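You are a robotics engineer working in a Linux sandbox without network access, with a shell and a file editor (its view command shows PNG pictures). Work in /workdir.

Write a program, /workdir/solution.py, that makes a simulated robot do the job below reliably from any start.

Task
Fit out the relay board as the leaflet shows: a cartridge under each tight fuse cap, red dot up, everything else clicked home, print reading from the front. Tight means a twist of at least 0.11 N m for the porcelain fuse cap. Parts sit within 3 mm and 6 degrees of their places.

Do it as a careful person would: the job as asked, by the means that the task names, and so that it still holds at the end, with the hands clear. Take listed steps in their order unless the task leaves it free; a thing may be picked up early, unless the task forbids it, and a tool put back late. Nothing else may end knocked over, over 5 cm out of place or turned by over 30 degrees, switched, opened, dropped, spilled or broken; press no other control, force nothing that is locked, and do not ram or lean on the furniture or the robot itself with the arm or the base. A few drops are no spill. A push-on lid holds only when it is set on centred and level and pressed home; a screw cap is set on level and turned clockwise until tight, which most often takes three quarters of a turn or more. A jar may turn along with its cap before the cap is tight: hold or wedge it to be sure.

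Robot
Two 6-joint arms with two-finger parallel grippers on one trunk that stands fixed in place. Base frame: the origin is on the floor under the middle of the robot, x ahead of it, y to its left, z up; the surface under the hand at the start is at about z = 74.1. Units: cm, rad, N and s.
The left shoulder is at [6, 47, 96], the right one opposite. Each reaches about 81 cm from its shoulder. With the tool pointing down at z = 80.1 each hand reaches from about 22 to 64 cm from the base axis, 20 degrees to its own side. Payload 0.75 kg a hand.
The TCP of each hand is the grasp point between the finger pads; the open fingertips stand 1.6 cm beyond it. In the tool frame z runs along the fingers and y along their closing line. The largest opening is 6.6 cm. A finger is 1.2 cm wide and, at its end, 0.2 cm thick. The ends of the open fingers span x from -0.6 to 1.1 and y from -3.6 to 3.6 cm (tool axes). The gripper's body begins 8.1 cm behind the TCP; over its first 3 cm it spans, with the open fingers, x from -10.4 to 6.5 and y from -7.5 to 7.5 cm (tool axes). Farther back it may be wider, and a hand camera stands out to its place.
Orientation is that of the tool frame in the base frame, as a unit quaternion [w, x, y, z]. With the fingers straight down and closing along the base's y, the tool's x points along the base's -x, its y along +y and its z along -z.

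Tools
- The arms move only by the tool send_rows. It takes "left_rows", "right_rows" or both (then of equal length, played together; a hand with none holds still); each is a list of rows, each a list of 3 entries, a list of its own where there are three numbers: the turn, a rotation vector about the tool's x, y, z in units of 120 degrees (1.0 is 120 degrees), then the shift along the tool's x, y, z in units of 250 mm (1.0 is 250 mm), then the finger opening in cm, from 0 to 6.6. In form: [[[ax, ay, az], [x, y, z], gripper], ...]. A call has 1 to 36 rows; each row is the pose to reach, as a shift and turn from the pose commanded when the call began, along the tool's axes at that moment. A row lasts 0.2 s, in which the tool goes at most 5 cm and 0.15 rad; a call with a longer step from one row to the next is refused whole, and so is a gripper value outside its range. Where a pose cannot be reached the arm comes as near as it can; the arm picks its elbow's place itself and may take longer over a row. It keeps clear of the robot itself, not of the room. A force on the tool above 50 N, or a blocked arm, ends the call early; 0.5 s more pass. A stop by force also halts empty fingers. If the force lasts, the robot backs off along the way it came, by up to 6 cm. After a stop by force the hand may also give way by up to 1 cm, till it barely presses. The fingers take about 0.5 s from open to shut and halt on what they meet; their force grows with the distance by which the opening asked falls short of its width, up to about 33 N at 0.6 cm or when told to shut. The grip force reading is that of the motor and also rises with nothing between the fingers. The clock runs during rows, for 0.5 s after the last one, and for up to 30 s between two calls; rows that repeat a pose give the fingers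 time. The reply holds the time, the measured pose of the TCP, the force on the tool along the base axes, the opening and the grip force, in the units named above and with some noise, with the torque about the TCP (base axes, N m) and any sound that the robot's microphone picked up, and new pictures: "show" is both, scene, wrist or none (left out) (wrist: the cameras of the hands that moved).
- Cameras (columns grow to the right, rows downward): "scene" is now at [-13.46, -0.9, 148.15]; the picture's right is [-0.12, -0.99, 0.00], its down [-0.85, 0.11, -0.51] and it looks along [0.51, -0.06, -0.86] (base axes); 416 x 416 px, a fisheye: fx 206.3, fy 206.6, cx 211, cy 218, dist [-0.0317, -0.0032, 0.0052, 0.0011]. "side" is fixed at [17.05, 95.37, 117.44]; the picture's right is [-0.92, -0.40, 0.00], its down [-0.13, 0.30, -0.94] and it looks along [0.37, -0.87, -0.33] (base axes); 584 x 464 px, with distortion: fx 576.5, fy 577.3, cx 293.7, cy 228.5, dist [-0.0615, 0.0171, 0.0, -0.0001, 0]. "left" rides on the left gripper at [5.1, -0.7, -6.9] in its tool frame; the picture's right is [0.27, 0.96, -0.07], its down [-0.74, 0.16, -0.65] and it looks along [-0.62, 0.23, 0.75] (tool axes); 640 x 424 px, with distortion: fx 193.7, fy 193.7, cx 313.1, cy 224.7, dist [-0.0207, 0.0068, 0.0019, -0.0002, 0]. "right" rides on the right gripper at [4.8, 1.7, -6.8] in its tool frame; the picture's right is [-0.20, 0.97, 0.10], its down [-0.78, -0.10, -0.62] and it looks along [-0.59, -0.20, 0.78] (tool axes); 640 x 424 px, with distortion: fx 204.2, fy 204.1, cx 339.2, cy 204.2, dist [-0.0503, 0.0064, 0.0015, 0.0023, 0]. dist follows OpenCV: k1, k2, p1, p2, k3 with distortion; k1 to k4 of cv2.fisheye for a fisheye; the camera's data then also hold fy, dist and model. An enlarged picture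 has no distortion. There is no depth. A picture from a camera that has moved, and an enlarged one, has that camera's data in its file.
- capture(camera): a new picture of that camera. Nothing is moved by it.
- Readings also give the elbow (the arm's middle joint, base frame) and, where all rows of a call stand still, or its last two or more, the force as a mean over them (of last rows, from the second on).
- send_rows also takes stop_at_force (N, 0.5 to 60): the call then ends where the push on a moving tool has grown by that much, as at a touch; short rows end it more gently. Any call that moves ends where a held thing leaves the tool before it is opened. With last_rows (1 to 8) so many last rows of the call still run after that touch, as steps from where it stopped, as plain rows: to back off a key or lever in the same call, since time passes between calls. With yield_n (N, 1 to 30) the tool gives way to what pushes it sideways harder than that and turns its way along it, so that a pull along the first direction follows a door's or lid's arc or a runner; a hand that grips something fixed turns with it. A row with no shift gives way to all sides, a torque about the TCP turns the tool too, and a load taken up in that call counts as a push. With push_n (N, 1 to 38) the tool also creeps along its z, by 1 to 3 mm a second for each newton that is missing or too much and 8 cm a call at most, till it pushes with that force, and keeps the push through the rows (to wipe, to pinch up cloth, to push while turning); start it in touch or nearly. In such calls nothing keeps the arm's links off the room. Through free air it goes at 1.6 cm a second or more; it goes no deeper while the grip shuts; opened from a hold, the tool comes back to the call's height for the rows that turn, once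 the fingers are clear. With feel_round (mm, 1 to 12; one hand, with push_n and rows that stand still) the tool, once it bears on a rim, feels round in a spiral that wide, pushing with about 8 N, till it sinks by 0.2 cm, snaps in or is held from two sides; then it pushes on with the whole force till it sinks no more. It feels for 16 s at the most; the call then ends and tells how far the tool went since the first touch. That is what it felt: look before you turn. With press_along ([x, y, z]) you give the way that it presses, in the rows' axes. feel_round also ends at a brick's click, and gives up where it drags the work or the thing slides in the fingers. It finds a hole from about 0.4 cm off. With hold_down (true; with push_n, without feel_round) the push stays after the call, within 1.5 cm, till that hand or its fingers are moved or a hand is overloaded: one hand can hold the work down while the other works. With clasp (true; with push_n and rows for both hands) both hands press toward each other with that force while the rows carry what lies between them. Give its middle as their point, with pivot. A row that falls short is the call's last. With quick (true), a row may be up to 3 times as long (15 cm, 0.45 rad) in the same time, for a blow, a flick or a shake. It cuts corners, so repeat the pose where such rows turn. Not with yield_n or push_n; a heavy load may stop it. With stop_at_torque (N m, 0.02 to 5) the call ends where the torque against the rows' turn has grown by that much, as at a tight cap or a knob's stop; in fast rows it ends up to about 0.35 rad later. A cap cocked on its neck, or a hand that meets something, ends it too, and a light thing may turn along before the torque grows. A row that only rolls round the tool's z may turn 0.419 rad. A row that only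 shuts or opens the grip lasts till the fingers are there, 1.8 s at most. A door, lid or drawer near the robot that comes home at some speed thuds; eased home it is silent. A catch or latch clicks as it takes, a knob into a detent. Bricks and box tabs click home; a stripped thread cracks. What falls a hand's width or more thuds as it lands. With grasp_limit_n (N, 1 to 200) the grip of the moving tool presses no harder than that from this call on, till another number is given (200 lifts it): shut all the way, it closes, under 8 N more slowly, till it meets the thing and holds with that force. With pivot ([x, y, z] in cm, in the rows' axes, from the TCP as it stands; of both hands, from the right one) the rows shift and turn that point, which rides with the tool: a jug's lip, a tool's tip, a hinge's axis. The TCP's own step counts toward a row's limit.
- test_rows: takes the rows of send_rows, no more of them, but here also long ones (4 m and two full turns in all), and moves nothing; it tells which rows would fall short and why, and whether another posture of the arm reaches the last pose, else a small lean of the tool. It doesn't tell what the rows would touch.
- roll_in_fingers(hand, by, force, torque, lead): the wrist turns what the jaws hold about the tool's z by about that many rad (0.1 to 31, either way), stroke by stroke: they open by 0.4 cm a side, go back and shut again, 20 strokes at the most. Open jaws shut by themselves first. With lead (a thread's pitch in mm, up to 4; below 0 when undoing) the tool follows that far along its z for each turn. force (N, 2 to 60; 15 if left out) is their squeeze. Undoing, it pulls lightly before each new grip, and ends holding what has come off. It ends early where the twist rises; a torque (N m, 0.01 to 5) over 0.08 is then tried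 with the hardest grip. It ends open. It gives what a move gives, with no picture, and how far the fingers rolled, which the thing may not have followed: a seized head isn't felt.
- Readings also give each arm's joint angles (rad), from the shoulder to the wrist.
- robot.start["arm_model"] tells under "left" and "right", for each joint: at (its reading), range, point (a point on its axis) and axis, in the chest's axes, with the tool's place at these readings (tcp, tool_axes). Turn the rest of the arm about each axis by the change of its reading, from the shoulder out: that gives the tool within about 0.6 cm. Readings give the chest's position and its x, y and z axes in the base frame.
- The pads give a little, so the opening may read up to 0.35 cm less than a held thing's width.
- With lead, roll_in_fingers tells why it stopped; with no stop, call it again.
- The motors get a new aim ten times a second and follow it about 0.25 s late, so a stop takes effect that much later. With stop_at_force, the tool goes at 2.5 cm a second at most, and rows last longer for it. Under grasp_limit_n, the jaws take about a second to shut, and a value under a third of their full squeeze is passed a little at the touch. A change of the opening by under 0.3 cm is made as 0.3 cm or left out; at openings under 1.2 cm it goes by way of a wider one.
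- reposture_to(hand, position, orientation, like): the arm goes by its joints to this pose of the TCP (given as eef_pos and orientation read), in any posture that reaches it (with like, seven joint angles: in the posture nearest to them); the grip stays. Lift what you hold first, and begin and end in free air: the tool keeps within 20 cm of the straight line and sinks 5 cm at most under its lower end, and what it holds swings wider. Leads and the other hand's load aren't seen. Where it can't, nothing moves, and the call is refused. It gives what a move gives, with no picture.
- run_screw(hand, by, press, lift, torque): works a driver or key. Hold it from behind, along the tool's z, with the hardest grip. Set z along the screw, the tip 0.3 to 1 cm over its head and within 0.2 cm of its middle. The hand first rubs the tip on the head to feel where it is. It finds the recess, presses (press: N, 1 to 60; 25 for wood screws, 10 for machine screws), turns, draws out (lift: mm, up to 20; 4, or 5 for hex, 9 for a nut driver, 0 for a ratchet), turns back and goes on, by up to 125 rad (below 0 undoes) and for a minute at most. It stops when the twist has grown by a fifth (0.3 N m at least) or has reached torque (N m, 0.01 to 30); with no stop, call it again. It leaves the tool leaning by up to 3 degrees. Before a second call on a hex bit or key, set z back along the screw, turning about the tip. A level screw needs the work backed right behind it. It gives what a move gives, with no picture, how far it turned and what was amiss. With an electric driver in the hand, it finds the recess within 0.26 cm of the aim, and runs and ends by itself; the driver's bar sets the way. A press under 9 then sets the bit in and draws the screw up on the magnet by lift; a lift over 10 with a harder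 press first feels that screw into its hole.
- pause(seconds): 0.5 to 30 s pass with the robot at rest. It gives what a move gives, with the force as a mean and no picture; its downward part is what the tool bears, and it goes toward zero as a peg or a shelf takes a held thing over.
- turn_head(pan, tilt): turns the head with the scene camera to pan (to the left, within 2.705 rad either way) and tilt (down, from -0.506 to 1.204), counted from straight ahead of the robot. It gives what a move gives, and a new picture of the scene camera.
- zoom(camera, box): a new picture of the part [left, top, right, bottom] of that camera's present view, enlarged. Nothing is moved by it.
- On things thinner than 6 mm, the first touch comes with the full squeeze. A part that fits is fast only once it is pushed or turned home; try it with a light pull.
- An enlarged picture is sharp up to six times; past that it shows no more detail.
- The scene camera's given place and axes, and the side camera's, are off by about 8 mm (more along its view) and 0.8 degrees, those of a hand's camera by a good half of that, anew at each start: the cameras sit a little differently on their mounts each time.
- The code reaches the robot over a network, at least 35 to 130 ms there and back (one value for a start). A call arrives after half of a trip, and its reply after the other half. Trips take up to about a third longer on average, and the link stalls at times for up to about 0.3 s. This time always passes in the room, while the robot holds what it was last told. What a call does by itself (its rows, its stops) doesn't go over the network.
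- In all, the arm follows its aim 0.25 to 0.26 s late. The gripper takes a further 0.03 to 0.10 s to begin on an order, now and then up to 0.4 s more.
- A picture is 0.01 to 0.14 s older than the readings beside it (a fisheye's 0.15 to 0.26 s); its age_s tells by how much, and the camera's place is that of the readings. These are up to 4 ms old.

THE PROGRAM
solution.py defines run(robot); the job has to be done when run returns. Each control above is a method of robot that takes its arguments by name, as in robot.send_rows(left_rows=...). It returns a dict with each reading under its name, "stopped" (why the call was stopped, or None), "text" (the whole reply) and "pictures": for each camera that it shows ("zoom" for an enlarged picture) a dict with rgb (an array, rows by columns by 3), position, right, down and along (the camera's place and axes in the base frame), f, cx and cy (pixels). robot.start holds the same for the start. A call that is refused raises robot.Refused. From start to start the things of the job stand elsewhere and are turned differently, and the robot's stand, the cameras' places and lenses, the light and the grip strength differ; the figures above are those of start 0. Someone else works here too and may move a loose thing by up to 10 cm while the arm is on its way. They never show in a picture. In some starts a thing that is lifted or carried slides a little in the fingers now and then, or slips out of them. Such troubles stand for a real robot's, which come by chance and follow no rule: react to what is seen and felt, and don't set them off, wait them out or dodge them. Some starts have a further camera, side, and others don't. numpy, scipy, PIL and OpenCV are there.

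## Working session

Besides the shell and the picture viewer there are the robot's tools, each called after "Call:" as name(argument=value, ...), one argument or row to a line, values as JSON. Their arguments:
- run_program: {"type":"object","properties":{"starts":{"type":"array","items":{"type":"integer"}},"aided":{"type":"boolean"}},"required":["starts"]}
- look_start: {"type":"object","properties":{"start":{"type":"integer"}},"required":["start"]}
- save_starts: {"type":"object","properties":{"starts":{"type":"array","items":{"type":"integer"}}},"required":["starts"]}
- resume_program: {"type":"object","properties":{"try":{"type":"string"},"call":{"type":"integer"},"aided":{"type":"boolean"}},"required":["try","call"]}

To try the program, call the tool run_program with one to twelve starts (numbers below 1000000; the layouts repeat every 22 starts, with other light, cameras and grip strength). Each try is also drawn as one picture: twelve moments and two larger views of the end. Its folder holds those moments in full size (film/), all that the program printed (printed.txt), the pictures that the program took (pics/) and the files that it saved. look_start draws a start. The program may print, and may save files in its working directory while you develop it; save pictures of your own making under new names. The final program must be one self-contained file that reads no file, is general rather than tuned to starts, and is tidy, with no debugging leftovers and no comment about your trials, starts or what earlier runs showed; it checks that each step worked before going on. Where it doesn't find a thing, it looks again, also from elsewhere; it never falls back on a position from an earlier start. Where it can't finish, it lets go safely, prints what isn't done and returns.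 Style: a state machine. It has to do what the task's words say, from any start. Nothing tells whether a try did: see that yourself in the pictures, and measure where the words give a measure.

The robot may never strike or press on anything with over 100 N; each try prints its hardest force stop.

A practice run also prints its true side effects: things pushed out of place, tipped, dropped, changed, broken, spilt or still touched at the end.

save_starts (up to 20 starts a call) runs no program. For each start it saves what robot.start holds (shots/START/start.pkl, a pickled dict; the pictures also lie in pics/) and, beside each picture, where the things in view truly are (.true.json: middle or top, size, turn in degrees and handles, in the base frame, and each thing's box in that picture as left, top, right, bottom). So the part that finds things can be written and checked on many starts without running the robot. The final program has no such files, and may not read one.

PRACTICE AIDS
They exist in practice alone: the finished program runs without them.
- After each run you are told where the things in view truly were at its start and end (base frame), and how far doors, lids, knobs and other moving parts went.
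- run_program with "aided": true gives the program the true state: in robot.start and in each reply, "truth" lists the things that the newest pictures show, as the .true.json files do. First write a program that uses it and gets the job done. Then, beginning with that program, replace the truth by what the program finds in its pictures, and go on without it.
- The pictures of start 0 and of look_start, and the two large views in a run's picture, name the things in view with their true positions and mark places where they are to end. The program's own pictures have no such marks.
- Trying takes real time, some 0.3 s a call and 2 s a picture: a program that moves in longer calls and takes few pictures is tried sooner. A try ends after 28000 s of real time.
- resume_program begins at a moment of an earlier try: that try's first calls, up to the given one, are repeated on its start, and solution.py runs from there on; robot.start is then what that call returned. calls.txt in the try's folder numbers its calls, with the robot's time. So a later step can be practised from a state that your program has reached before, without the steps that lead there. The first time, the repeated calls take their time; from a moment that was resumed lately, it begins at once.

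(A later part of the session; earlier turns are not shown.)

View /workdir/tmp/m.png

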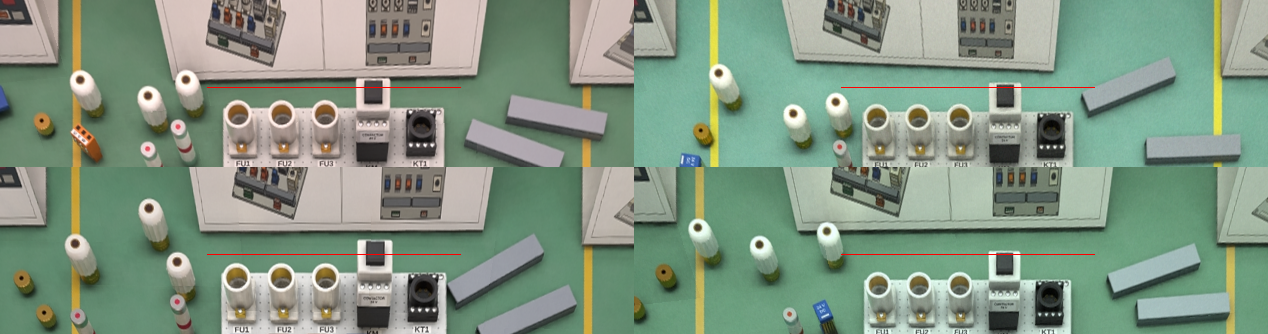

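```bash
cd /workdir && sed -i 's/d.view\[1\]>400/d.view[1]>215/; s/^mont.*/mont([ims[i] for i in (1,7,9,15,-4,-2,-1)]+[overlay(S,e.get(),[bench_of(e,S).parts[e.cur].thing],others=[(fingers_shape(e.width),e.tool)])[:,85:555] for e in D if 642<e.n<660 and e.hold is not None][1::2],3)/' tmp/h1.py && python tmp/h1.py
```

```text
28 [640 422]
```

View /workdir/tmp/m.png

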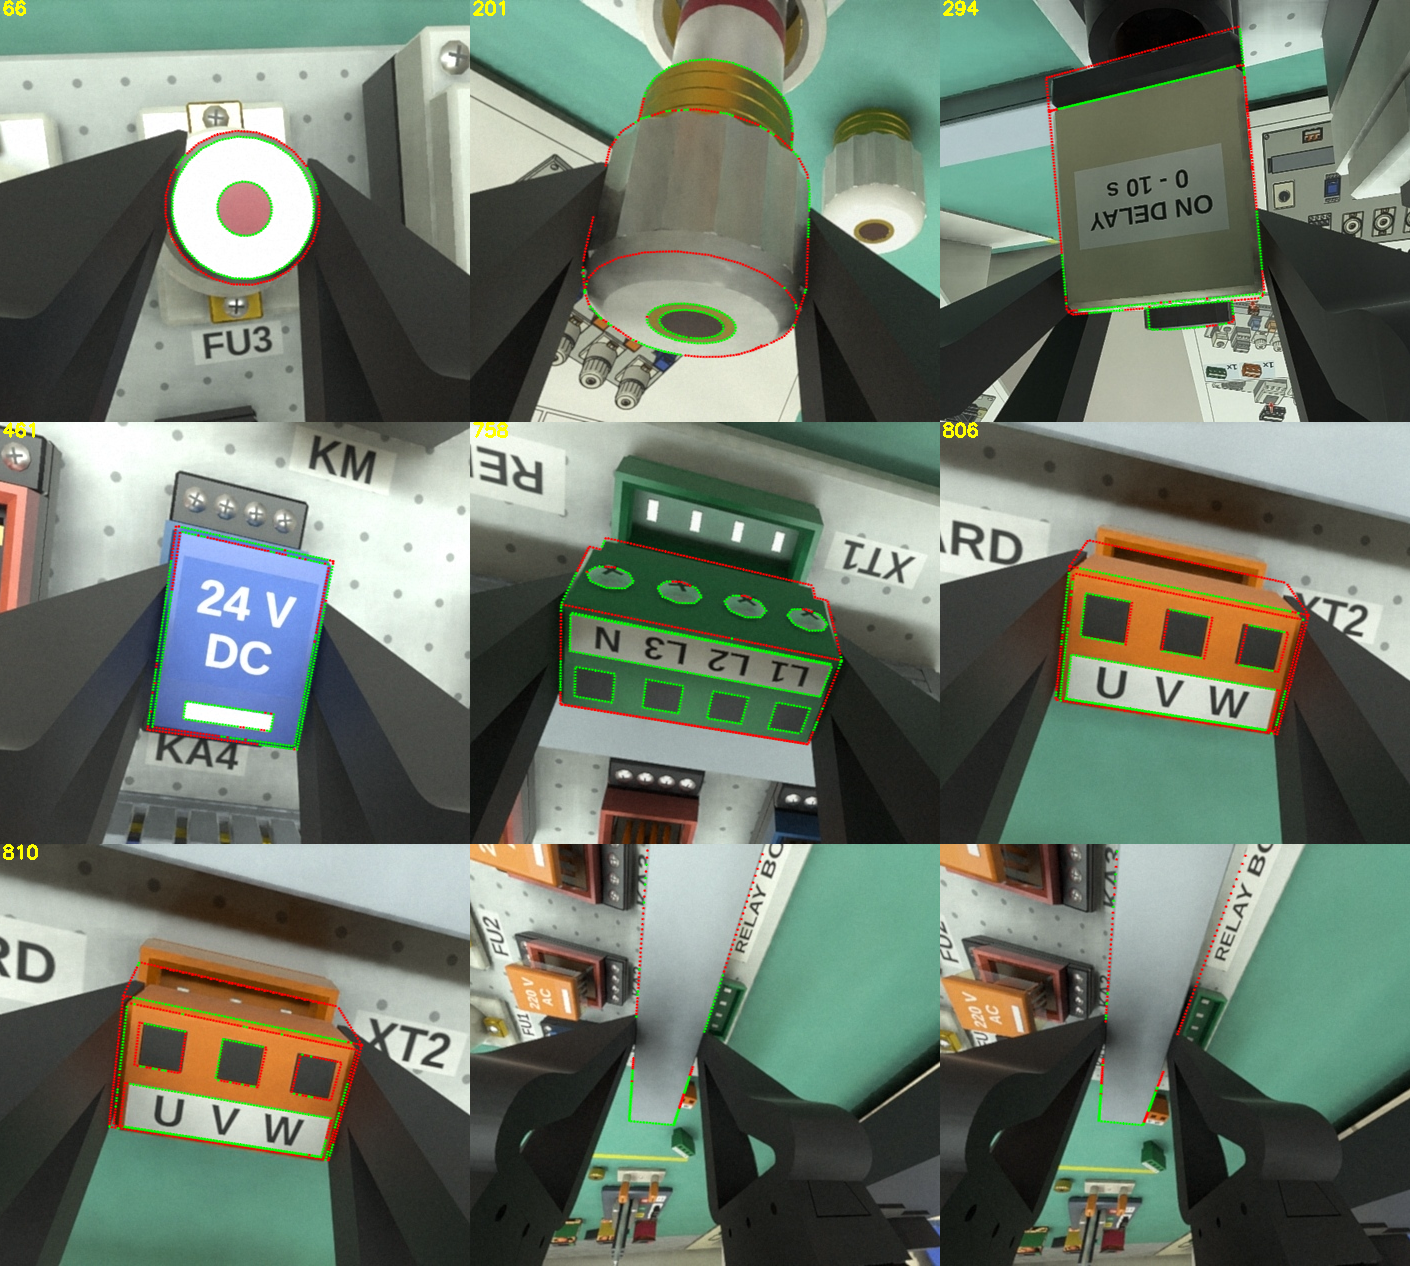

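```bash
cd /workdir
python - <<'E'
s=open('/workdir/src/f_bench.py').read()
a=s.index('def kit():');b=s.index('@dataclasses.dataclass(eq=False)\nclass Part')
s=s[:a]+'''def by_faces(width, depth, *heights, along=(0,)):
    """Holds on opposite faces of a box, the best first."""
    return [Hold(yaw, depth if yaw % 180 == 0 else width, offset, height, 0.4 * rank)
            for rank, (offset, height) in enumerate(itertools.product(along, heights)) for yaw in (0, 90, 180, 270)]


def by_corners(width, depth, height):
    """Holds on opposite upright edges of a box, for a seat that no hand reaches squarely."""
    skew = np.arctan2(depth, width) / DEG
    return [Hold(yaw + side * skew, np.hypot(width, depth), 0, height, 1.0) for yaw in (90, 270) for side in (-1, 1)]


def kit():
    """The kinds of parts in the leaflet's order."""
    relay_holds = by_faces(2.09, 2.69, 3.1)
    return [
        Kind("fuse cartridge", cartridge_shape, FUSE_SEATS[::-1], 3.6, 1.5, [Hold(0, 2.1, 0, 4.1)], 24, "none"),
        Kind("fuse cap", cap_shape, FUSE_SEATS[::-1], 6.5, 3.6, [Hold(0, 3.36, 0, 2.7)], 24, "thread"),
        Kind("contact block", contact_block_shape, [CONTACTOR_SEAT], 6.9, 6.2,
             by_faces(4.37, 4.5, 1.6, 2.3, 3.0) + by_corners(4.38, 1.93, 3.55)),
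        Kind("timer", timer_shape, TIMER_SEATS, 2.1, 1.0, by_faces(3.96, 4.96, 4.9, 4.0)),
        Kind("blue relay", lambda: relay_shape(BLUE), RELAY_SEATS[::3], 1.9, 1.0, relay_holds),
        Kind("orange relay", lambda: relay_shape(ORANGE), RELAY_SEATS[1:3], 1.9, 1.0, relay_holds),
        Kind("duct cover", cover_shape, COVER_SEATS, 3.4, 1.95, by_faces(14.2, 3.09, 1.25, along=(0, -1.5, 1.5))[::4], 2),
        Kind("green terminal block", lambda: terminal_shape(4, GREEN), TERMINAL_SEATS[:1], 1.4, 0.4,
             by_faces(4.04, 1.78, 2.3)),
        Kind("orange terminal block", lambda: terminal_shape(3, ORANGE), TERMINAL_SEATS[1:], 1.4, 0.4,
             by_faces(3.04, 1.78, 2.3)),
    ]


'''+s[b:]
s=s.replace('''@dataclasses.dataclass(eq=False)
class Kind:''','''@dataclasses.dataclass
class Hold:
    """A place for the pads on a part: their bearing in degrees, their distance, how far off its middle and how high."""
    yaw: float
    width: float
    along: float
    height: float
    cost: float = 0.0


@dataclasses.dataclass(eq=False)
class Kind:''').replace("    holds: list  # where the pads may take it, the best first: how far off its middle and how high\n","    holds: list\n")
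open('/workdir/src/f_bench.py','w').write(s)

s=open('/workdir/src/g_plan.py').read()
a=s.index('def grasps_of');b=s.index('def strain')
s=s[:a]+'''def grasps_of(kind, arms, scale, steepest):
    """All grasps on a kind of part. Those from which the camera sees the part's side cost least."""
    return [Grasp(arm, turn(z=hold.yaw * DEG) @ hand_pose((hold.along * scale, 0, hold.height * scale), 0, tilt) @ pose(-PAD),
                  hold.width * scale, hold.cost + ((tilt - 10) / (35 if tilt > 10 else 20)) ** 2 + max(hold.width - 4.5, 0))
            for arm, hold, tilt in itertools.product(arms, kind.holds, range(-steepest, steepest + 1, 5))]


'''+s[b:]
s=s.replace("grasps_of(kind, arms, bench.scale, 60)","grasps_of(kind, arms, bench.scale, 70)")
open('/workdir/src/g_plan.py','w').write(s)

s=open('/workdir/src/e_arm.py').read()
s=s.replace('''    def settle(self, goal, tip=(0, 0, 0), tolerance=0.06, tries=7):''','''    def settle(self, goal, tip, sideways=0.05, upwards=0.3, tries=9):''')
s=s.replace('''            if norm(error[:3]) > 0.45 or norm(error[3:]) > 1.6 * DEG:''','''            if norm(error[:2]) > 0.4 or abs(error[2]) > upwards or norm(error[3:]) > 1.6 * DEG:''').replace("> tolerance:","> sideways:")
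open('/workdir/src/e_arm.py','w').write(s)

s=open('/workdir/src/h_job.py').read()
a=s.index('        guess = arm.tool @ self.hold\n');b=s.index('    def measure_board')
s=s[:a]+'''        guess, pads = arm.tool @ self.hold, inv(self.hold) @ pose(PAD)
        view, others = arm.look(apply(guess, shape.middle), shape.radius + 1), self.surroundings(part)
        view = view if part.kind.is_slender else view.reduced(2)
        kept = fit_edges([view], shape, guess, guess, spread(0.03, (0.15, 0.3, 0.3), pads), others, (6, 3))
        slid = fit_edges([view], shape, guess, guess, spread((0.4, 0.03, 0.4), (0.3, 8, 0.3), pads), others, (24, 12, 6, 3))
        self.fits = kept[1], slid[1], to_vector(inv(kept[0]) @ slid[0]) * np.repeat([10, 57], 3)
        part.place, share = slid if slid[1] > kept[1] + 0.15 else kept
        self.hold = inv(arm.tool) @ part.place
        return share

'''+s[b:]
s=s.replace('''    def bring(self, height, free=True):
        self.arm.move(self.tool_for(height), free=free)
        self.arm.settle(self.tool_for(height if free else self.height()), self.hold[:3, 3])
''','''    def bring(self, height):
        self.arm.move(self.tool_for(height))
        self.arm.settle(self.tool_for(height), self.hold[:3, 3])

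    def push(self, force):
        self.arm.push(self.tool_for(self.height()), self.hold[:3, 3], force)
''')
s=s.replace('''        for goal in (tool @ shift(z=-2.6), tool):
            arm.move(goal)
            arm.settle(goal, PAD, 0.1)
''','''        arm.settle(tool @ shift(z=-2.6), PAD, 0.15)
        arm.settle(tool, PAD, 0.08, 0.13)
''')
s=s.replace('''        self.hold = inv(arm.tool) @ self.move.part.place @ self.move.spin
''','''        _, _, _, _, pitch, _ = to_vector(inv(arm.tool) @ tool)
        self.hold = pose(apply(inv(arm.tool) @ tool, PAD) * [1, 0, 1], (0, pitch, 0)) @ inv(grasp.pose @ pose(PAD))
''')
a=s.index('    def align(self)');b=s.index('    def screw(self)')
s=s[:a]+'''    def align(self):
        self.bring(self.entry + 0.7)
        self.measure_hold()
        self.correction = self.measure_board()
        self.arm.settle(self.tool_for(self.entry + 0.5), self.hold[:3, 3], upwards=0.4)
        return self.insert

    def insert(self):
        self.arm.sounds = ""
        self.arm.move(self.tool_for(self.entry - 0.6), 0.15, free=False)
        if self.height() > self.entry - 0.3:
            self.push(5)
        if self.height() > self.entry - 0.2:
            self.misses += 1
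            if self.misses < 3:
                return self.align
        if self.entry > 1.6:
            self.bring(0.9)
        self.arm.move(self.tool_for(0), 0.15, free=False)
        return {"none": self.release, "click": self.press, "thread": self.screw}[self.move.part.kind.fastening]

    def press(self):
        for force in (8, 15, 22, 29, 36):
            clicked = "snap" in self.arm.sounds
            self.push(force)
            if clicked:
                break
        self.push(0)
        return self.release

'''+s[b:]
s=s.replace("kind, self.correction = self.move.part.kind, np.eye(4)","kind, self.correction, self.misses = self.move.part.kind, np.eye(4), 0")
open('/workdir/src/h_job.py','w').write(s)

s=open('/workdir/dev/dbg.py').read()
s=s.replace("r,'w',s.arm.width","*s.fits,'w',s.arm.width")
s=s.replace("        try: state=state()\n","        STATES[self.robot.n]=dump(self,state)\n        try: state=state()\n").replace("    pickle.dump(SNAP,open('snap.pkl','wb'))","    pickle.dump(SNAP,open('snap.pkl','wb'));pickle.dump(STATES,open('states.pkl','wb'))")
s=s[:s.index('JOB=[]')]+'''JOB=[];STATES={};RESUME=None
def enc(j,x):
    if isinstance(x,Arm): return ('@arm',j.arms.index(x))
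    if isinstance(x,Kind): return ('@kind',j.bench.kinds.index(x))
    if isinstance(x,Part) and x in j.bench.parts: return ('@part',j.bench.parts.index(x))
    if dataclasses.is_dataclass(x): return ('@data',type(x).__name__,enc(j,vars(x)))
    if isinstance(x,dict): return type(x)({enc(j,k):enc(j,v) for k,v in x.items()})
    if isinstance(x,(list,tuple,set)): return type(x)(enc(j,v) for v in x)
    return x
def dec(j,x):
    if isinstance(x,tuple) and x and isinstance(x[0],str) and x[0][:1]=='@':
        return globals()[x[1]](**dec(j,x[2])) if x[0]=='@data' else {'@arm':j.arms,'@kind':j.bench.kinds,'@part':j.bench.parts}[x[0]][x[1]]
    if isinstance(x,dict): return type(x)({dec(j,k):dec(j,v) for k,v in x.items()})
    if isinstance(x,(list,tuple,set)): return type(x)(dec(j,v) for v in x)
    return x
def dump(j,state):
    f=lambda o,skip:enc(j,{k:v for k,v in vars(o).items() if k not in skip.split()})
    return pickle.dumps(dict(state=state.__name__,parts=[f(p,'') for p in j.bench.parts],job=f(j,'robot bench head arms views first_views'),arms=[f(a,'robot lens sounds') for a in j.arms],bench=f(j.bench,'kinds parts board_shape')))
def run(robot):
    j=Job(Spy(robot));JOB.append(j);state=j.wake
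    if RESUME:
        d=pickle.loads(RESUME[1]);j.robot.n=RESUME[0];j.bench.parts=[Part(**dec(j,p)) for p in d['parts']]
        for o,x in zip([j,j.bench,*j.arms],[d['job'],d['bench'],*d['arms']]): vars(o).update(dec(j,x))
        j.bench.resize(j.bench.scale);j.head.turn();state=getattr(j,d['state'])
    j.run(state)
'''
open('/workdir/dev/dbg.py','w').write(s)
open('/workdir/dev/build.py','w').write('''"""build.py [extra files...] [RUN:CALL] : sources (+ dev layers, + saved job state for resume_program) -> solution.py"""
import sys;sys.path.insert(0,'/workdir/dev')
from lib import *
def text(f):
    if ':' not in f: return open(f).read()
    r,n=f.split(':');return 'RESUME=%r\\n'%((int(n),pickle.load(open(f'/workdir/runs/{r}/states.pkl','rb'))[int(n)]),)
open('/workdir/solution.py','w').write(plain(source())+''.join('\\n\\n'+text(f) for f in sys.argv[1:]))
compile(open('/workdir/solution.py').read(),'solution.py','exec')
''')
s=open('/workdir/tmp/x4.py').read()
s=s[:s.index("@wrapm(Job,'open_seats')")]+'''
@wrapm(Job,'open_seats')
def _(s,go): return [(k,x) for k,x in go() if s.bench.kinds.index(k)<3]
ATTEMPTS=5
def screw(s):
    a=s.arm;g=s.move.grasp;p=s.move.part;F={0:200,1:14,2:8}[FUSE_SEATS.index(s.seat)]
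    _,first,last=stroke_range(g,s.move.goal,s.bench.obstacles(p));sweep=first-last;log('  sweep',sweep/DEG,wrap(first)/DEG,'grip',F)
    s.push(3);axis=shift(z=s.height())@s.correction@s.move.goal;G=inv(s.hold);a.grip(0,grasp_limit_n=F)
    def go(y0,y1,dz): a.follow([a.backward(a.within_reach(shift(z=dz)@axis@turn(z=y)@G)) for y in np.linspace(y0,y1,12)[1:]],0.5,False)
    for k in range(9):
        o=[]
        for i in range(3):
            go(-sweep*i/3,-sweep*(i+1)/3,-.15);o.append('%.2f/%.2f F%s'%(a.torque[2],-a.torque@a.tool[:3,2],a.force.round(0)))
        h=s.height();a.grip(g.width+.8);a.look(p.middle,3.2);log('  stroke',k,*o,'h',h,*tr(s,p)[2:]);axis=shift(z=-.06*(k<6))@axis
        if k<8: go(-sweep,0,0);a.settle(axis@G,PAD,.08,.2);a.grip(0);a.grip(0)
    return s.release
Job.screw=screw
'''
open('/workdir/tmp/x5.py','w').write(s)
E
python dev/build.py dev/dbg.py tmp/x5.py
```

```text
(no output)
```

Call:
run_program(
  starts=[0],
  aided=true,
)

```text
start 0: the program ran to its end; ended at 969 s after 627 calls; force stops 0; side effects: none; picture: runs/014_start0/film.png
truly, at the start (base frame, cm): fuse cartridge middle [49.7, 31.5, 76.6], turned -73.0 degrees; fuse cartridge middle [53.9, 37.4, 76.6], turned -49.0 degrees; fuse cartridge middle [61.7, 40.8, 76.6], turned -74.0 degrees; porcelain fuse cap middle [63.2, 28.1, 76.1], turned -111.0 degrees; porcelain fuse cap middle [62.6, 36.0, 76.1], turned -44.0 degrees; porcelain fuse cap middle [71.0, 44.4, 76.1], turned 8.0 degrees; blue plug-in relay middle [34.2, 33.4, 76.1], turned 161.0 degrees; orange plug-in relay middle [34.6, 24.7, 76.1], turned 131.0 degrees; orange plug-in relay middle [48.6, 26.8, 76.1], turned -108.0 degrees; blue plug-in relay middle [35.0, 40.8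, 76.1], turned 3.0 degrees; plug-in timer middle [37.0, -12.6, 77.4], turned -120.0 degrees; plug-in timer middle [42.8, -22.4, 77.4], turned -146.0 degrees; auxiliary contact block middle [46.6, -14.9, 75.9], turned -91.0 degrees; green terminal block middle [39.7, 36.3, 75.6], turned 134.0 degrees; orange terminal block middle [42.5, 25.3, 75.6], turned 172.0 degrees; duct cover middle [57.5, -16.5, 74.7], turned -71.0 degrees
truly, at the end (base frame, cm): fuse cartridge middle [60.2, 14.2, 79.2], turned -132.0 degrees; fuse cartridge middle [60.3, 8.2, 79.4], turned -118.0 degrees; fuse cartridge middle [60.1, 20.3, 79.1], turned -130.0 degrees; porcelain fuse cap middle [60.2, 14.3, 80.1], turned -126.0 degrees; porcelain fuse cap middle [60.3, 8.2, 80.4], turned 65.0 degrees; porcelain fuse cap middle [60.2, 20.3, 80.1], turned -118.0 degrees; blue plug-in relay middle [34.2, 33.4, 76.1], turned 161.0 degrees; orange plug-in relay middle [34.6, 24.7, 76.1], turned 131.0 degrees; orange plug-in relay middle [48.6, 26.8, 76.1], turned -108.0 degrees; blue plug-in relay middle [35.0, 40.8, 76.1], turned 3.0 degrees; plug-in timer middle [37.0, -12.6, 77.4], turned -120.0 degrees; plug-in timer middle [42.8, -22.4, 77.4], turned -146.0 degrees; auxiliary contact block middle [60.4, 1.7, 83.4], turned -89.0 degrees; green terminal block middle [39.7, 36.3, 75.6], turned 134.0 degrees; orange terminal block middle [42.5, 25.3, 75.6], turned 172.0 degrees; duct cover middle [57.5, -16.5, 74.7], turned -71.0 degrees
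```

```bash
cd /workdir && grep -v -E "^#[0-9]+ t[0-9]+ r[0-9]+ (take|carry|align|insert|choose|release|press)|  board |bring" $(ls -d runs/* | tail -1)/log.txt | sed -n '9,125p' | cut -c1-170
```

```text
#52 t84 r98 inspect fuse cartridge fit left cost 0.52 tilt 35 [54.27 36.4 ]
  hold [0.1 -0.4 0.2 0.1 0.0 -0.1] 0.60 0.60 [-0.03  0.02 -0.05  0.03  0.16  0.06] w 1.96 2.11
  hold [0.1 0.4 0.4 0.0 -0.1 0.0] 0.69 0.71 [-0.04  0.    0.12  0.02 -0.24  0.01] w 1.96 2.11
  RESULT fuse cartridge [0.5 -0.3 3.4 0.2 -0.2 0.3] 0.83 fuse cartridge [-0.94  0.03] [1.94 7.01] -111.00 0
#83 t150 r133 inspect fuse cartridge fit left cost 0.18 tilt 25 [50.07 30.64]
  hold [-0.0 -0.6 -0.3 -0.2 -0.1 0.1] 0.63 0.60 [ 0.15 -0.04 -0.05 -0.07 -0.11 -0.11] w 1.96 2.11
  hold [-0.2 0.2 -0.0 0.0 0.0 0.0] 0.54 0.53 [-0.09 -0.01 -0.01 -0.03  0.11  0.01] w 1.96 2.11
  RESULT fuse cartridge [0.6 0.1 3.1 -0.0 -0.1 0.3] 0.81 fuse cartridge [-0.91  0.02] [1.94 6.92] -121.00 0
#119 t187 r159 inspect fuse cartridge fit left cost 0.08 tilt 20 [62.14 39.7 ]
  hold [0.8 -0.4 0.4 -0.0 -0.2 0.0] 0.67 0.69 [ 0.17  0.   -0.05 -0.02 -0.12 -0.02] w 1.96 2.11
  hold [0.0 0.1 -0.2 0.0 -0.2 -0.0] 0.65 0.66 [ 0.07  0.02 -0.06  0.03 -0.03  0.01] w 1.96 2.11
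  RESULT fuse cartridge [0.4 0.0 2.5 -0.1 -0.2 -0.3] 0.88 fuse cartridge [-0.98 -0.1 ] [1.84 6.92] -120.00 0
#151 t220 r185 inspect fuse cap fit left cost 5.89 tilt 40 [62.96 34.88]
  hold [0.1 -0.4 -0.2 -0.1 -0.1 0.0] 0.63 0.58 [ 0.53  0.06 -0.15  0.05 -1.05 -0.06] w 3.23 3.38
  hold [0.3 0.2 0.2 0.1 -0.2 -0.0] 0.56 0.56 [ 0.46 -0.01 -0.04  0.02 -1.14  0.02] w 3.23 3.38
#186 t258 r217 screw
  sweep 65.00 0.00 grip 8
  push 3 h 0.04 [-0.39 -0.17 -0.06  0.25  0.11 -0.26] F [-0.25  1.41  6.11]
  stroke 0 0.03/-0.03 F[ 2. -2.  0.] 0.01/-0.00 F[-8.  5.  4.] 0.08/-0.00 F[-8.  5.  3.] h -0.04 [3.63 7.81] -142.00 0
  stroke 1 0.04/0.00 F[ 6. -5. -1.] 0.03/-0.04 F[-8.  6.  4.] 0.05/-0.04 F[-6.  2.  2.] h -0.13 [3.63 7.71] 154.00 0
  stroke 2 0.04/-0.04 F[ 0. -0.  0.] 0.05/-0.04 F[-9.  6.  3.] 0.04/-0.04 F[-10.   6.   4.] h -0.26 [3.53 7.61] 87.00 0
  stroke 3 0.02/-0.08 F[ 3. -3. -1.] 0.06/0.08 F[-5.  4.  2.] 0.08/0.03 F[-8.  4.  3.] h -0.19 [3.43 7.61] 22.00 0
  stroke 4 0.04/-0.08 F[ 2. -3. -1.] 0.03/0.01 F[-6.  4.  2.] 0.08/0.02 F[-8.  5.  3.] h -0.38 [3.43 7.51] -44.00 0
  stroke 5 0.04/-0.02 F[ 3. -3.  0.] 0.05/-0.02 F[-5.  3.  2.] 0.08/-0.05 F[-7.  4.  3.] h -0.47 [3.33 7.41] -109.00 0
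  stroke 6 0.08/-0.02 F[ 0. -1. -0.] 0.05/-0.03 F[-9.  6.  3.] 0.12/0.00 F[-8.  5.  4.] h -0.52 [3.23 7.41] -175.00 0
  stroke 7 0.00/0.06 F[ 3. -3.  0.] 0.07/-0.05 F[-4.  2.  0.] 0.08/0.06 F[-2.  0.  1.] h -0.40 [3.23 7.31] 125.00 0
  stroke 8 0.07/0.04 F[ 6. -4. -1.] 0.05/-0.04 F[-4.  3.  1.] 0.14/0.09 F[-3.  1.  0.] h -0.37 [3.13 7.21] 65.00 0
  RESULT fuse cap [-0.2 -0.1 -5.7 -0.6 -0.1 0.4] 0.67 porcelain fuse cap [-0.94  0.03] [3.13 7.21] 65.00 0
#289 t420 r347 inspect fuse cap fit left cost 4.32 tilt 35 [63.48 27.  ]
  hold [-0.2 -0.0 -0.7 0.0 -0.1 -0.0] 0.54 0.54 [ 0.08  0.02 -0.02  0.01 -0.3   0.03] w 3.22 3.38
  hold [0.1 -0.1 -0.0 -0.0 0.0 0.0] 0.44 0.28 [-8.66  0.26  1.95  0.12  9.22 -0.02] w 3.22 3.38
#317 t454 r376 screw
  sweep 90.00 0.00 grip 14
  push 3 h -0.00 [ 0.07 -0.67 -0.06 -0.22  0.25 -0.05] F [ 0.26 -0.54  8.97]
  stroke 0 0.05/0.00 F[ 2. -2. -1.] 0.01/-0.05 F[-7.  4.  2.] 0.04/-0.05 F[-8.  4.  1.] h -0.07 [3.63 7.71] -127.00 0
  stroke 1 0.06/-0.13 F[ 5. -3. -1.] 0.07/0.01 F[-4.  3.  0.] 0.10/0.00 F[-8.  3.  2.] h -0.10 [3.53 7.61] 144.00 0
  stroke 2 0.09/-0.07 F[ 4. -2. -0.] 0.08/-0.00 F[-6.  3.  2.] 0.06/-0.04 F[-10.   4.   3.] h -0.15 [3.43 7.61] 53.00 0
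  stroke 3 0.06/-0.06 F[ 1. -0.  1.] 0.04/-0.03 F[-7.  5.  2.] 0.06/-0.05 F[-10.   5.   2.] h -0.30 [3.33 7.51] -38.00 0
  stroke 4 0.07/-0.03 F[ 1. -1.  2.] -0.01/-0.00 F[-11.   7.   4.] 0.01/-0.01 F[-10.   4.   2.] h -0.37 [3.23 7.41] -127.00 0
  stroke 5 0.05/-0.01 F[ 5. -5. -1.] 0.08/-0.01 F[-7.  3.  3.] 0.11/0.00 F[-9.  3.  2.] h -0.33 [3.23 7.31] 142.00 0
  stroke 6 0.03/-0.01 F[ 1. -1. -0.] 0.05/-0.05 F[-7.  4.  2.] 0.05/0.01 F[-9.  5.  2.] h -0.44 [3.13 7.21] 54.00 0
  stroke 7 0.07/-0.14 F[ 0. -1.  2.] 0.08/-0.05 F[-12.   7.   7.] 0.10/0.00 F[-8.  4.  3.] h -0.25 [3.03 7.11] -36.00 0
  stroke 8 0.10/0.06 F[ 6. -4.  0.] 0.08/-0.04 F[-7.  3.  3.] 0.12/-0.08 F[-10.   6.   3.] h -0.50 [2.93 7.01] -126.00 0
  RESULT fuse cap [-0.0 -0.9 -7.9 -2.1 -0.1 1.5] 0.70 porcelain fuse cap [-1.01 -0.08] [2.93 7.01] -126.00 0
#408 t627 r512 inspect fuse cap fit left cost 3.79 tilt 30 [71.48 43.08]
  hold [0.3 -0.4 0.1 0.0 -0.2 -0.0] 0.55 0.56 [ 0.12 -0.02 -0.   -0.02 -0.2   0.01] w 3.28 3.38
  hold [0.1 -0.0 -0.0 0.0 -0.1 -0.0] 0.53 0.48 [ 0.02  0.02  0.05  0.02 -0.25  0.02] w 3.28 3.38
#437 t660 r535 screw
  sweep 95.00 0.00 grip 200
  push 3 h -0.05 [-0.31 -0.22  1.11 -0.24  0.18  0.15] F [-0.85  0.64  9.98]
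  stroke 0 0.00/-0.03 F[ 4. -2.  0.] 0.05/-0.00 F[-9.  4.  2.] 0.05/0.07 F[-7.  3.  1.] h -0.13 [3.63 7.71] -76.00 0
  stroke 1 0.02/-0.14 F[ 1. -2.  1.] 0.03/-0.09 F[-9.  3.  2.] 0.07/-0.09 F[-11.   4.   2.] h -0.16 [3.53 7.61] -172.00 0
  stroke 2 0.03/-0.02 F[-0. -0.  1.] 0.08/0.01 F[-8.  4.  2.] 0.09/0.05 F[-11.   4.   3.] h -0.26 [3.43 7.51] 92.00 0
  stroke 3 0.00/-0.02 F[ 4. -3. -0.] -0.01/0.03 F[-10.   3.   3.] 0.05/0.09 F[-6.  2.  3.] h -0.22 [3.33 7.41] -4.00 0
  stroke 4 -0.02/-0.07 F[ 1. -2. -0.] 0.02/-0.08 F[-8.  4.  2.] 0.09/0.09 F[-8.  2.  2.] h -0.35 [3.23 7.31] -99.00 0
  stroke 5 0.07/-0.02 F[ 3. -2. -0.] 0.05/-0.01 F[-6.  2.  1.] 0.02/0.02 F[-7.  2.  2.] h -0.44 [3.13 7.31] 167.00 0
  stroke 6 0.05/0.06 F[ 3. -2. -2.] 0.07/0.04 F[-9.  3.  4.] 0.13/0.07 F[-11.   4.   3.] h -0.43 [3.03 7.21] 73.00 0
  stroke 7 0.07/-0.02 F[-1. -0.  2.] 0.05/0.02 F[-10.   5.   3.] 0.09/0.07 F[-11.   4.   4.] h -0.45 [2.93 7.11] -23.00 0
  stroke 8 0.08/-0.00 F[ 1. -0. -0.] 0.06/0.01 F[-8.  3.  1.] 0.06/0.05 F[-9.  3.  2.] h -0.56 [2.83 7.01] -118.00 0
  RESULT fuse cap [-0.2 -0.3 -7.6 -2.8 0.3 0.5] 0.62 porcelain fuse cap [-0.98 -0.1 ] [2.83 7.01] -118.00 0
#557 t858 r674 inspect contact block stage right cost 6.04 tilt 10 [ 46.2  -15.61]
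  hold [-0.0 -1.5 -1.0 0.9 -0.0 -0.1] 0.46 0.67 [-0.23 -0.79 -1.08  1.06  0.07  0.06] w 4.32 4.39
  RESULT contact block [0.8 -2.6 -1.5 -0.6 2.3 0.5] 0.71 auxiliary contact block [ 12.21 -33.12] [-1.05  2.54] -177.00 0
#589 t909 r704 inspect contact block fit left cost 2.84 tilt 50 [ 27. -12.]
  hold [-0.1 0.2 -1.2 0.1 0.0 -0.0] 0.51 0.53 [-0.03  0.64 -0.33 -0.23  0.23 -0.15] w 4.79 4.81
  hold [-0.1 0.6 0.4 0.0 0.1 -0.1] 0.58 0.58 [ 0.19  0.25 -0.14 -0.27  0.18 -0.06] w 4.79 4.81
   #619 send_rows: heard: snap
  push 8 h 0.06 [-0.66 -1.11  1.12 -0.02  0.17  0.01] F [ 2.16 -1.64 13.75]
  push 15 h 0.06 [-1.07 -1.13 -0.01  0.2   0.21  0.11] F [ 5.82 -6.43 20.58]
  push 0 h 0.05 [-0.48 -0.97  0.12  0.1   0.13  0.18] F [ 3.52 -3.81 -0.69]
  RESULT contact block [-0.5 -0.7 1.0 1.8 -1.0 -1.3] 0.61 auxiliary contact block [-0.97  0.15] [ 6.32 10.  ] -89.00 0
#626 t962 r737 finish
```

```bash
cd /workdir && cat > tmp/x6.py <<'E'
def finish(s):
    a=s.arm=s.arms[0];b=s.bench
    for seat,z,Fs in ((FUSE_SEATS[0],2.7,[8]*7+[14,14,22,22,200,200]),(FUSE_SEATS[1],2.8,[200]*9)):
        p=[p for p in b.parts if p.kind is b.kinds[1] and p.seat==seat][0];s.seat=seat;axis=p.place=b.on_board(seat,z);ob=b.obstacles(p)
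        g=min(grasps_of(p.kind,[a],b.scale,60),key=lambda g:g.cost+stroke_range(g,axis,ob)[0]);_,first,last=stroke_range(g,axis,ob);G=turn(z=first)@g.pose;sweep=first-last
        a.opening=g.width+1;s.travel(a,axis@G@shift(z=-4));a.settle(axis@G,PAD,.08,.2);log(sweep/DEG)
        def go(y0,y1,dz): a.follow([a.backward(a.within_reach(shift(z=dz)@axis@turn(z=y)@G)) for y in np.linspace(y0,y1,12)[1:]],0.7,False)
        for k,F in enumerate(Fs):
            o=[];a.grip(0,grasp_limit_n=F);a.grip(0);ff=s.robot.last['left_finger_force']
            for i in range(4):
                go(-sweep*i/4,-sweep*(i+1)/4,0);o.append('%.2f/%.2f'%(a.torque[2],-a.torque@a.tool[:3,2]))
            f=a.force.round(0);a.grip(g.width+.8);a.look(p.middle,3.2);log('  stroke',F,ff,*o,f,*tr(s,p)[2:]);axis=shift(z=-.08*(k<4))@axis
            go(-sweep,0,0);a.settle(axis@G,PAD,.08,.2)
        a.move(a.tool@shift(z=-5))
Job.finish=finish
E
python dev/build.py dev/dbg.py tmp/x5.py tmp/x6.py 014_start0:626
```

```text
(no output)
```

Call:
resume_program(
  try="014_start0",
  call=626,
  aided=true,
)

```text
start 0: the program crashed; ended at 963 s after 0 calls; force stops 0; side effects: none; picture: runs/015_start0/film.png
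truly, at the start (base frame, cm): fuse cartridge middle [49.7, 31.5, 76.6], turned -73.0 degrees; fuse cartridge middle [53.9, 37.4, 76.6], turned -49.0 degrees; fuse cartridge middle [61.7, 40.8, 76.6], turned -74.0 degrees; porcelain fuse cap middle [63.2, 28.1, 76.1], turned -111.0 degrees; porcelain fuse cap middle [62.6, 36.0, 76.1], turned -44.0 degrees; porcelain fuse cap middle [71.0, 44.4, 76.1], turned 8.0 degrees; blue plug-in relay middle [34.2, 33.4, 76.1], turned 161.0 degrees; orange plug-in relay middle [34.6, 24.7, 76.1], turned 131.0 degrees; orange plug-in relay middle [48.6, 26.8, 76.1], turned -108.0 degrees; blue plug-in relay middle [35.0, 40.8, 76.1], turned 3.0 degrees; plug-in timer middle [37.0, -12.6, 77.4], turned -120.0 degrees; plug-in timer middle [42.8, -22.4, 77.4], turned -146.0 degrees; auxiliary contact block middle [46.6, -14.9, 75.9], turned -91.0 degrees; green terminal block middle [39.7, 36.3, 75.6], turned 134.0 degrees; orange terminal block middle [42.5, 25.3, 75.6], turned 172.0 degrees; duct cover middle [57.5, -16.5, 74.7], turned -71.0 degrees
truly, at the end (base frame, cm): fuse cartridge middle [60.2, 14.2, 79.2], turned -132.0 degrees; fuse cartridge middle [60.3, 8.2, 79.4], turned -118.0 degrees; fuse cartridge middle [60.1, 20.3, 79.1], turned -130.0 degrees; porcelain fuse cap middle [60.2, 14.3, 80.1], turned -126.0 degrees; porcelain fuse cap middle [60.3, 8.2, 80.4], turned 65.0 degrees; porcelain fuse cap middle [60.2, 20.3, 80.1], turned -118.0 degrees; blue plug-in relay middle [34.2, 33.4, 76.1], turned 161.0 degrees; orange plug-in relay middle [34.6, 24.7, 76.1], turned 131.0 degrees; orange plug-in relay middle [48.6, 26.8, 76.1], turned -108.0 degrees; blue plug-in relay middle [35.0, 40.8, 76.1],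 turned 3.0 degrees; plug-in timer middle [37.0, -12.6, 77.4], turned -120.0 degrees; plug-in timer middle [42.8, -22.4, 77.4], turned -146.0 degrees; auxiliary contact block middle [60.4, 1.7, 83.4], turned -89.0 degrees; green terminal block middle [39.7, 36.3, 75.6], turned 134.0 degrees; orange terminal block middle [42.5, 25.3, 75.6], turned 172.0 degrees; duct cover middle [57.5, -16.5, 74.7], turned -71.0 degrees
Traceback (most recent call last):
  File "solution.py", line 1590, in run
    j=Job(Spy(robot));JOB.append(j);state=j.wake
  File "solution.py", line 1280, in __init__
    self.arms = [Arm(robot, name) for name in ("left", "right")]
                 ~~~^^^^^^^^^^^^^
  File "solution.py", line 653, in __init__
    self.lens = robot.start["pictures"][name]
                ~~~~~~~~~~~~~~~~~~~~~~~^^^^^^
KeyError: 'left'
```

```bash
cd /workdir && cat $(ls -d runs/* | tail -1)/log.txt | cut -c1-170
```

```text
cat: runs/015_start0/log.txt: No such file or directory
```

```bash
cd /workdir && python - <<'E'
s=open('/workdir/dev/dbg.py').read()
s=s.replace("    j=Job(Spy(robot));JOB","    robot=Spy(robot)\n    if RESUME: robot.start=dict(robot.start,pictures={n:robot.capture(camera=n)['pictures'][n] for n in('left','right')})\n    j=Job(robot);JOB").replace("j.robot.n=RESUME[0];","j.robot.n+=RESUME[0];")
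open('/workdir/dev/dbg.py','w').write(s)
E
python dev/build.py dev/dbg.py tmp/x5.py tmp/x6.py 014_start0:626
```

```text
(no output)
```

Call:
resume_program(
  try="014_start0",
  call=626,
  aided=true,
)

```text
start 0: the program ran to its end; ended at 1401 s after 278 calls; force stops 0; side effects: none; picture: runs/016_start0/film.png
truly, at the start (base frame, cm): fuse cartridge middle [49.7, 31.5, 76.6], turned -73.0 degrees; fuse cartridge middle [53.9, 37.4, 76.6], turned -49.0 degrees; fuse cartridge middle [61.7, 40.8, 76.6], turned -74.0 degrees; porcelain fuse cap middle [63.2, 28.1, 76.1], turned -111.0 degrees; porcelain fuse cap middle [62.6, 36.0, 76.1], turned -44.0 degrees; porcelain fuse cap middle [71.0, 44.4, 76.1], turned 8.0 degrees; blue plug-in relay middle [34.2, 33.4, 76.1], turned 161.0 degrees; orange plug-in relay middle [34.6, 24.7, 76.1], turned 131.0 degrees; orange plug-in relay middle [48.6, 26.8, 76.1], turned -108.0 degrees; blue plug-in relay middle [35.0, 40.8, 76.1], turned 3.0 degrees; plug-in timer middle [37.0, -12.6, 77.4], turned -120.0 degrees; plug-in timer middle [42.8, -22.4, 77.4], turned -146.0 degrees; auxiliary contact block middle [46.6, -14.9, 75.9], turned -91.0 degrees; green terminal block middle [39.7, 36.3, 75.6], turned 134.0 degrees; orange terminal block middle [42.5, 25.3, 75.6], turned 172.0 degrees; duct cover middle [57.5, -16.5, 74.7], turned -71.0 degrees
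truly, at the end (base frame, cm): porcelain fuse cap middle [60.2, 14.3, 79.7], turned 111.0 degrees; porcelain fuse cap middle [60.3, 8.2, 80.4], turned 65.0 degrees; porcelain fuse cap middle [60.2, 20.3, 79.7], turned 166.0 degrees; blue plug-in relay middle [34.2, 33.4, 76.1], turned 161.0 degrees; orange plug-in relay middle [34.6, 24.7, 76.1], turned 131.0 degrees; orange plug-in relay middle [48.6, 26.8, 76.1], turned -108.0 degrees; blue plug-in relay middle [35.0, 40.8, 76.1], turned 3.0 degrees; plug-in timer middle [37.0, -12.6, 77.4], turned -120.0 degrees; plug-in timer middle [42.8, -22.4, 77.4], turned -146.0 degrees; auxiliary contact block middle [60.4, 1.7, 83.4], turned -89.0 degrees; green terminal block middle [39.7, 36.3, 75.6], turned 134.0 degrees; orange terminal block middle [42.5, 25.3, 75.6], turned 172.0 degrees; duct cover middle [57.5, -16.5, 74.7], turned -71.0 degrees; duct cover middle [65.6, -17.1, 74.7], turned -91.0 degrees; leaflet middle [79.5, 12.3, 87.8], turned -91.0 degrees; contactor top middle [50.5, -50.9, 80.1], turned -89.0 degrees
```

```bash
cd /workdir && cat $(ls -d runs/* | tail -1)/log.txt | cut -c1-170
```

```text
   #1 capture: taken
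   #2 capture: taken
#629 t964 r2 finish
85.00
  stroke 8 5.60 0.06/0.03 0.07/0.03 0.12/0.01 -0.01/0.07 [-3.  0.  1.] [2.83 6.92] 161.00 0
  stroke 8 8.90 0.10/0.02 0.09/-0.03 0.09/-0.05 0.09/-0.01 [-6.  1.  0.] [2.74 6.82] 76.00 0
  stroke 8 8.70 0.07/-0.02 0.10/-0.02 0.09/-0.01 0.09/-0.03 [-7.  3.  1.] [2.64 6.72] -9.00 0
  stroke 8 8.30 0.07/0.01 0.07/-0.08 0.11/-0.05 0.11/-0.04 [-6.  2. -0.] [2.54 6.62] -95.00 0
  stroke 8 8.60 0.08/-0.02 0.03/-0.02 0.10/0.05 0.20/0.11 [-6.  2. -0.] [2.44 6.52] -180.00 0
  stroke 8 8.90 0.23/0.12 0.24/0.15 0.25/0.15 0.18/0.10 [-6.  1.  1.] [2.44 6.52] 166.00 0
  stroke 8 7.80 0.12/0.09 0.19/0.13 0.25/0.13 0.10/0.04 [-8.  2.  2.] [2.44 6.52] 166.00 0
  stroke 14 12.70 0.25/0.17 0.32/0.23 0.43/0.32 0.23/0.14 [-5.  0.  0.] [2.44 6.52] 166.00 0
  stroke 14 12.40 0.29/0.18 0.33/0.19 0.42/0.27 0.27/0.17 [-5.  1.  0.] [2.44 6.52] 166.00 0
  stroke 22 19.20 0.32/0.27 0.45/0.29 0.55/0.32 0.58/0.32 [ 0. -4. -1.] [2.44 6.52] 166.00 0
  stroke 22 19.50 0.39/0.39 0.48/0.33 0.54/0.33 0.49/0.30 [-2. -3.  0.] [2.44 6.52] 166.00 0
  stroke 200 32.90 0.68/0.48 0.82/0.59 0.87/0.51 0.56/0.41 [-2. -1.  0.] [2.44 6.52] 166.00 0
  stroke 200 33.10 0.64/0.45 0.93/0.69 0.73/0.46 0.67/0.42 [-2. -2. -0.] [2.44 6.52] 166.00 0
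80.00
  stroke 200 32.80 0.10/-0.13 0.06/-0.08 0.07/-0.11 0.06/-0.20 [-14.   7.   2.] [2.83 6.92] 152.00 0
  stroke 200 33.00 0.07/-0.03 0.00/-0.13 0.08/-0.07 0.10/-0.07 [-11.   5.   1.] [2.74 6.82] 71.00 0
  stroke 200 33.50 0.06/-0.12 0.03/-0.11 0.06/-0.15 0.06/-0.15 [-11.   5.  -0.] [2.64 6.82] -10.00 0
  stroke 200 33.10 0.09/-0.02 0.01/-0.03 0.07/-0.06 0.08/-0.09 [-11.   7.   3.] [2.64 6.72] -91.00 0
  stroke 200 33.20 0.06/-0.17 0.08/-0.06 0.07/-0.13 0.06/-0.11 [-11.   6.   2.] [2.54 6.62] -172.00 0
  stroke 200 33.70 0.07/-0.03 0.02/-0.02 0.16/-0.02 0.56/0.37 [-7.  2.  0.] [2.44 6.52] 111.00 0
  stroke 200 32.80 0.68/0.53 0.92/0.72 0.56/0.40 0.61/0.40 [-3. -2. -1.] [2.44 6.52] 111.00 0
  stroke 200 33.50 0.57/0.39 0.87/0.65 0.58/0.40 0.57/0.42 [-7.  2.  1.] [2.44 6.52] 111.00 0
  stroke 200 33.30 0.65/0.51 0.82/0.68 0.61/0.43 0.45/0.36 [-8.  3.  0.] [2.44 6.52] 111.00 0
```

```bash
cd /workdir
cat > tmp/s3.py <<'E'
import sys;sys.path.insert(0,'dev')
from lib import *
S=module('f');from S import *
ims=[]
for s in map(int,sys.argv[1:]):
    vs=[v for g in groups(f'005_start{s}',S) for v in g if 'zoom' in v.name][1:]
    tr=truth0(s);zt=tr[0]['foot_top_z'][0];b=Bench();b.board[2,3]=zt+1.2;t=time.time();b.find_board(vs[2]);b.anchor(vs);out=[]
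    for k in b.kinds: b.find_parts(vs,k)
    for t in tr:
        if min(norm(p.middle-t['centre']) for p in b.parts)>2:
            c=np.array(t['centre']);v=min(vs,key=lambda v:np.abs(v.pixels(c)/v.size-.5).max());print(t['name'],c,v.pixels(c));ims.append(overlay(S,v.towards(c,20,9),b.things()))
    for k in b.kinds:
        if b.missing(k): print(s,k.name,[(round(a,2),P[:2,3]) for a,P in b.find_parts(vs,k)],b.missing(k))
mont(ims,3)
E
python tmp/s3.py 3 5 9
```

```text
fuse cartridge [58.9 46.5 75.9] [165.57 232.4 ]
3 fuse cartridge [(np.float64(0.63), array([62.9 , 30.13])), (np.float64(0.7), array([42.35, 60.01])), (np.float64(0.5), array([43.01, -6.02])), (np.float64(0.58), array([71.29, 36.87])), (np.float64(0.5), array([40.41, 21.27])), (np.float64(0.53), array([62.25,  0.79])), (np.float64(0.51), array([ 58.  , -42.68])), (np.float64(0.52), array([57.15, 52.62])), (np.float64(0.54), array([53.51, 56.12])), (np.float64(0.35), array([22.4 , 11.23]))] 1
auxiliary contact block [ 49.7 -19.6  75.1] [275.82 100.19]
5 contact block [(np.float64(1.57), array([ 49.92, -18.77])), (np.float64(0.91), array([36.58,  5.87])), (np.float64(0.9), array([78.52, -5.13])), (np.float64(0.83), array([36.16, 18.62])), (np.float64(0.81), array([37.21, -5.61])), (np.float64(0.85), array([77.42, 20.87])), (np.float64(0.87), array([36.55,  6.04])), (np.float64(0.79), array([40.5 , 59.17])), (np.float64(0.92), array([ 53.13, -39.18])), (np.float64(0.78), array([ 56.93, -14.48]))] 0
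fuse cartridge [54.3 32.5 77. ] [293.3  273.65]
9 fuse cartridge [(np.float64(1.66), array([54.09, 32.08])), (np.float64(0.63), array([33.39, 59.02])), (np.float64(0.52), array([ 57.18, -41.07])), (np.float64(0.61), array([40.25, -6.48])), (np.float64(0.58), array([59.68, 46.11])), (np.float64(0.41), array([ 64.35, -10.63])), (np.float64(0.58), array([36.65, 22.7 ])), (np.float64(0.46), array([62.43, -8.01])), (np.float64(0.49), array([ 56.23, -12.13])), (np.float64(0.61), array([37.01, 19.41]))] 0
```

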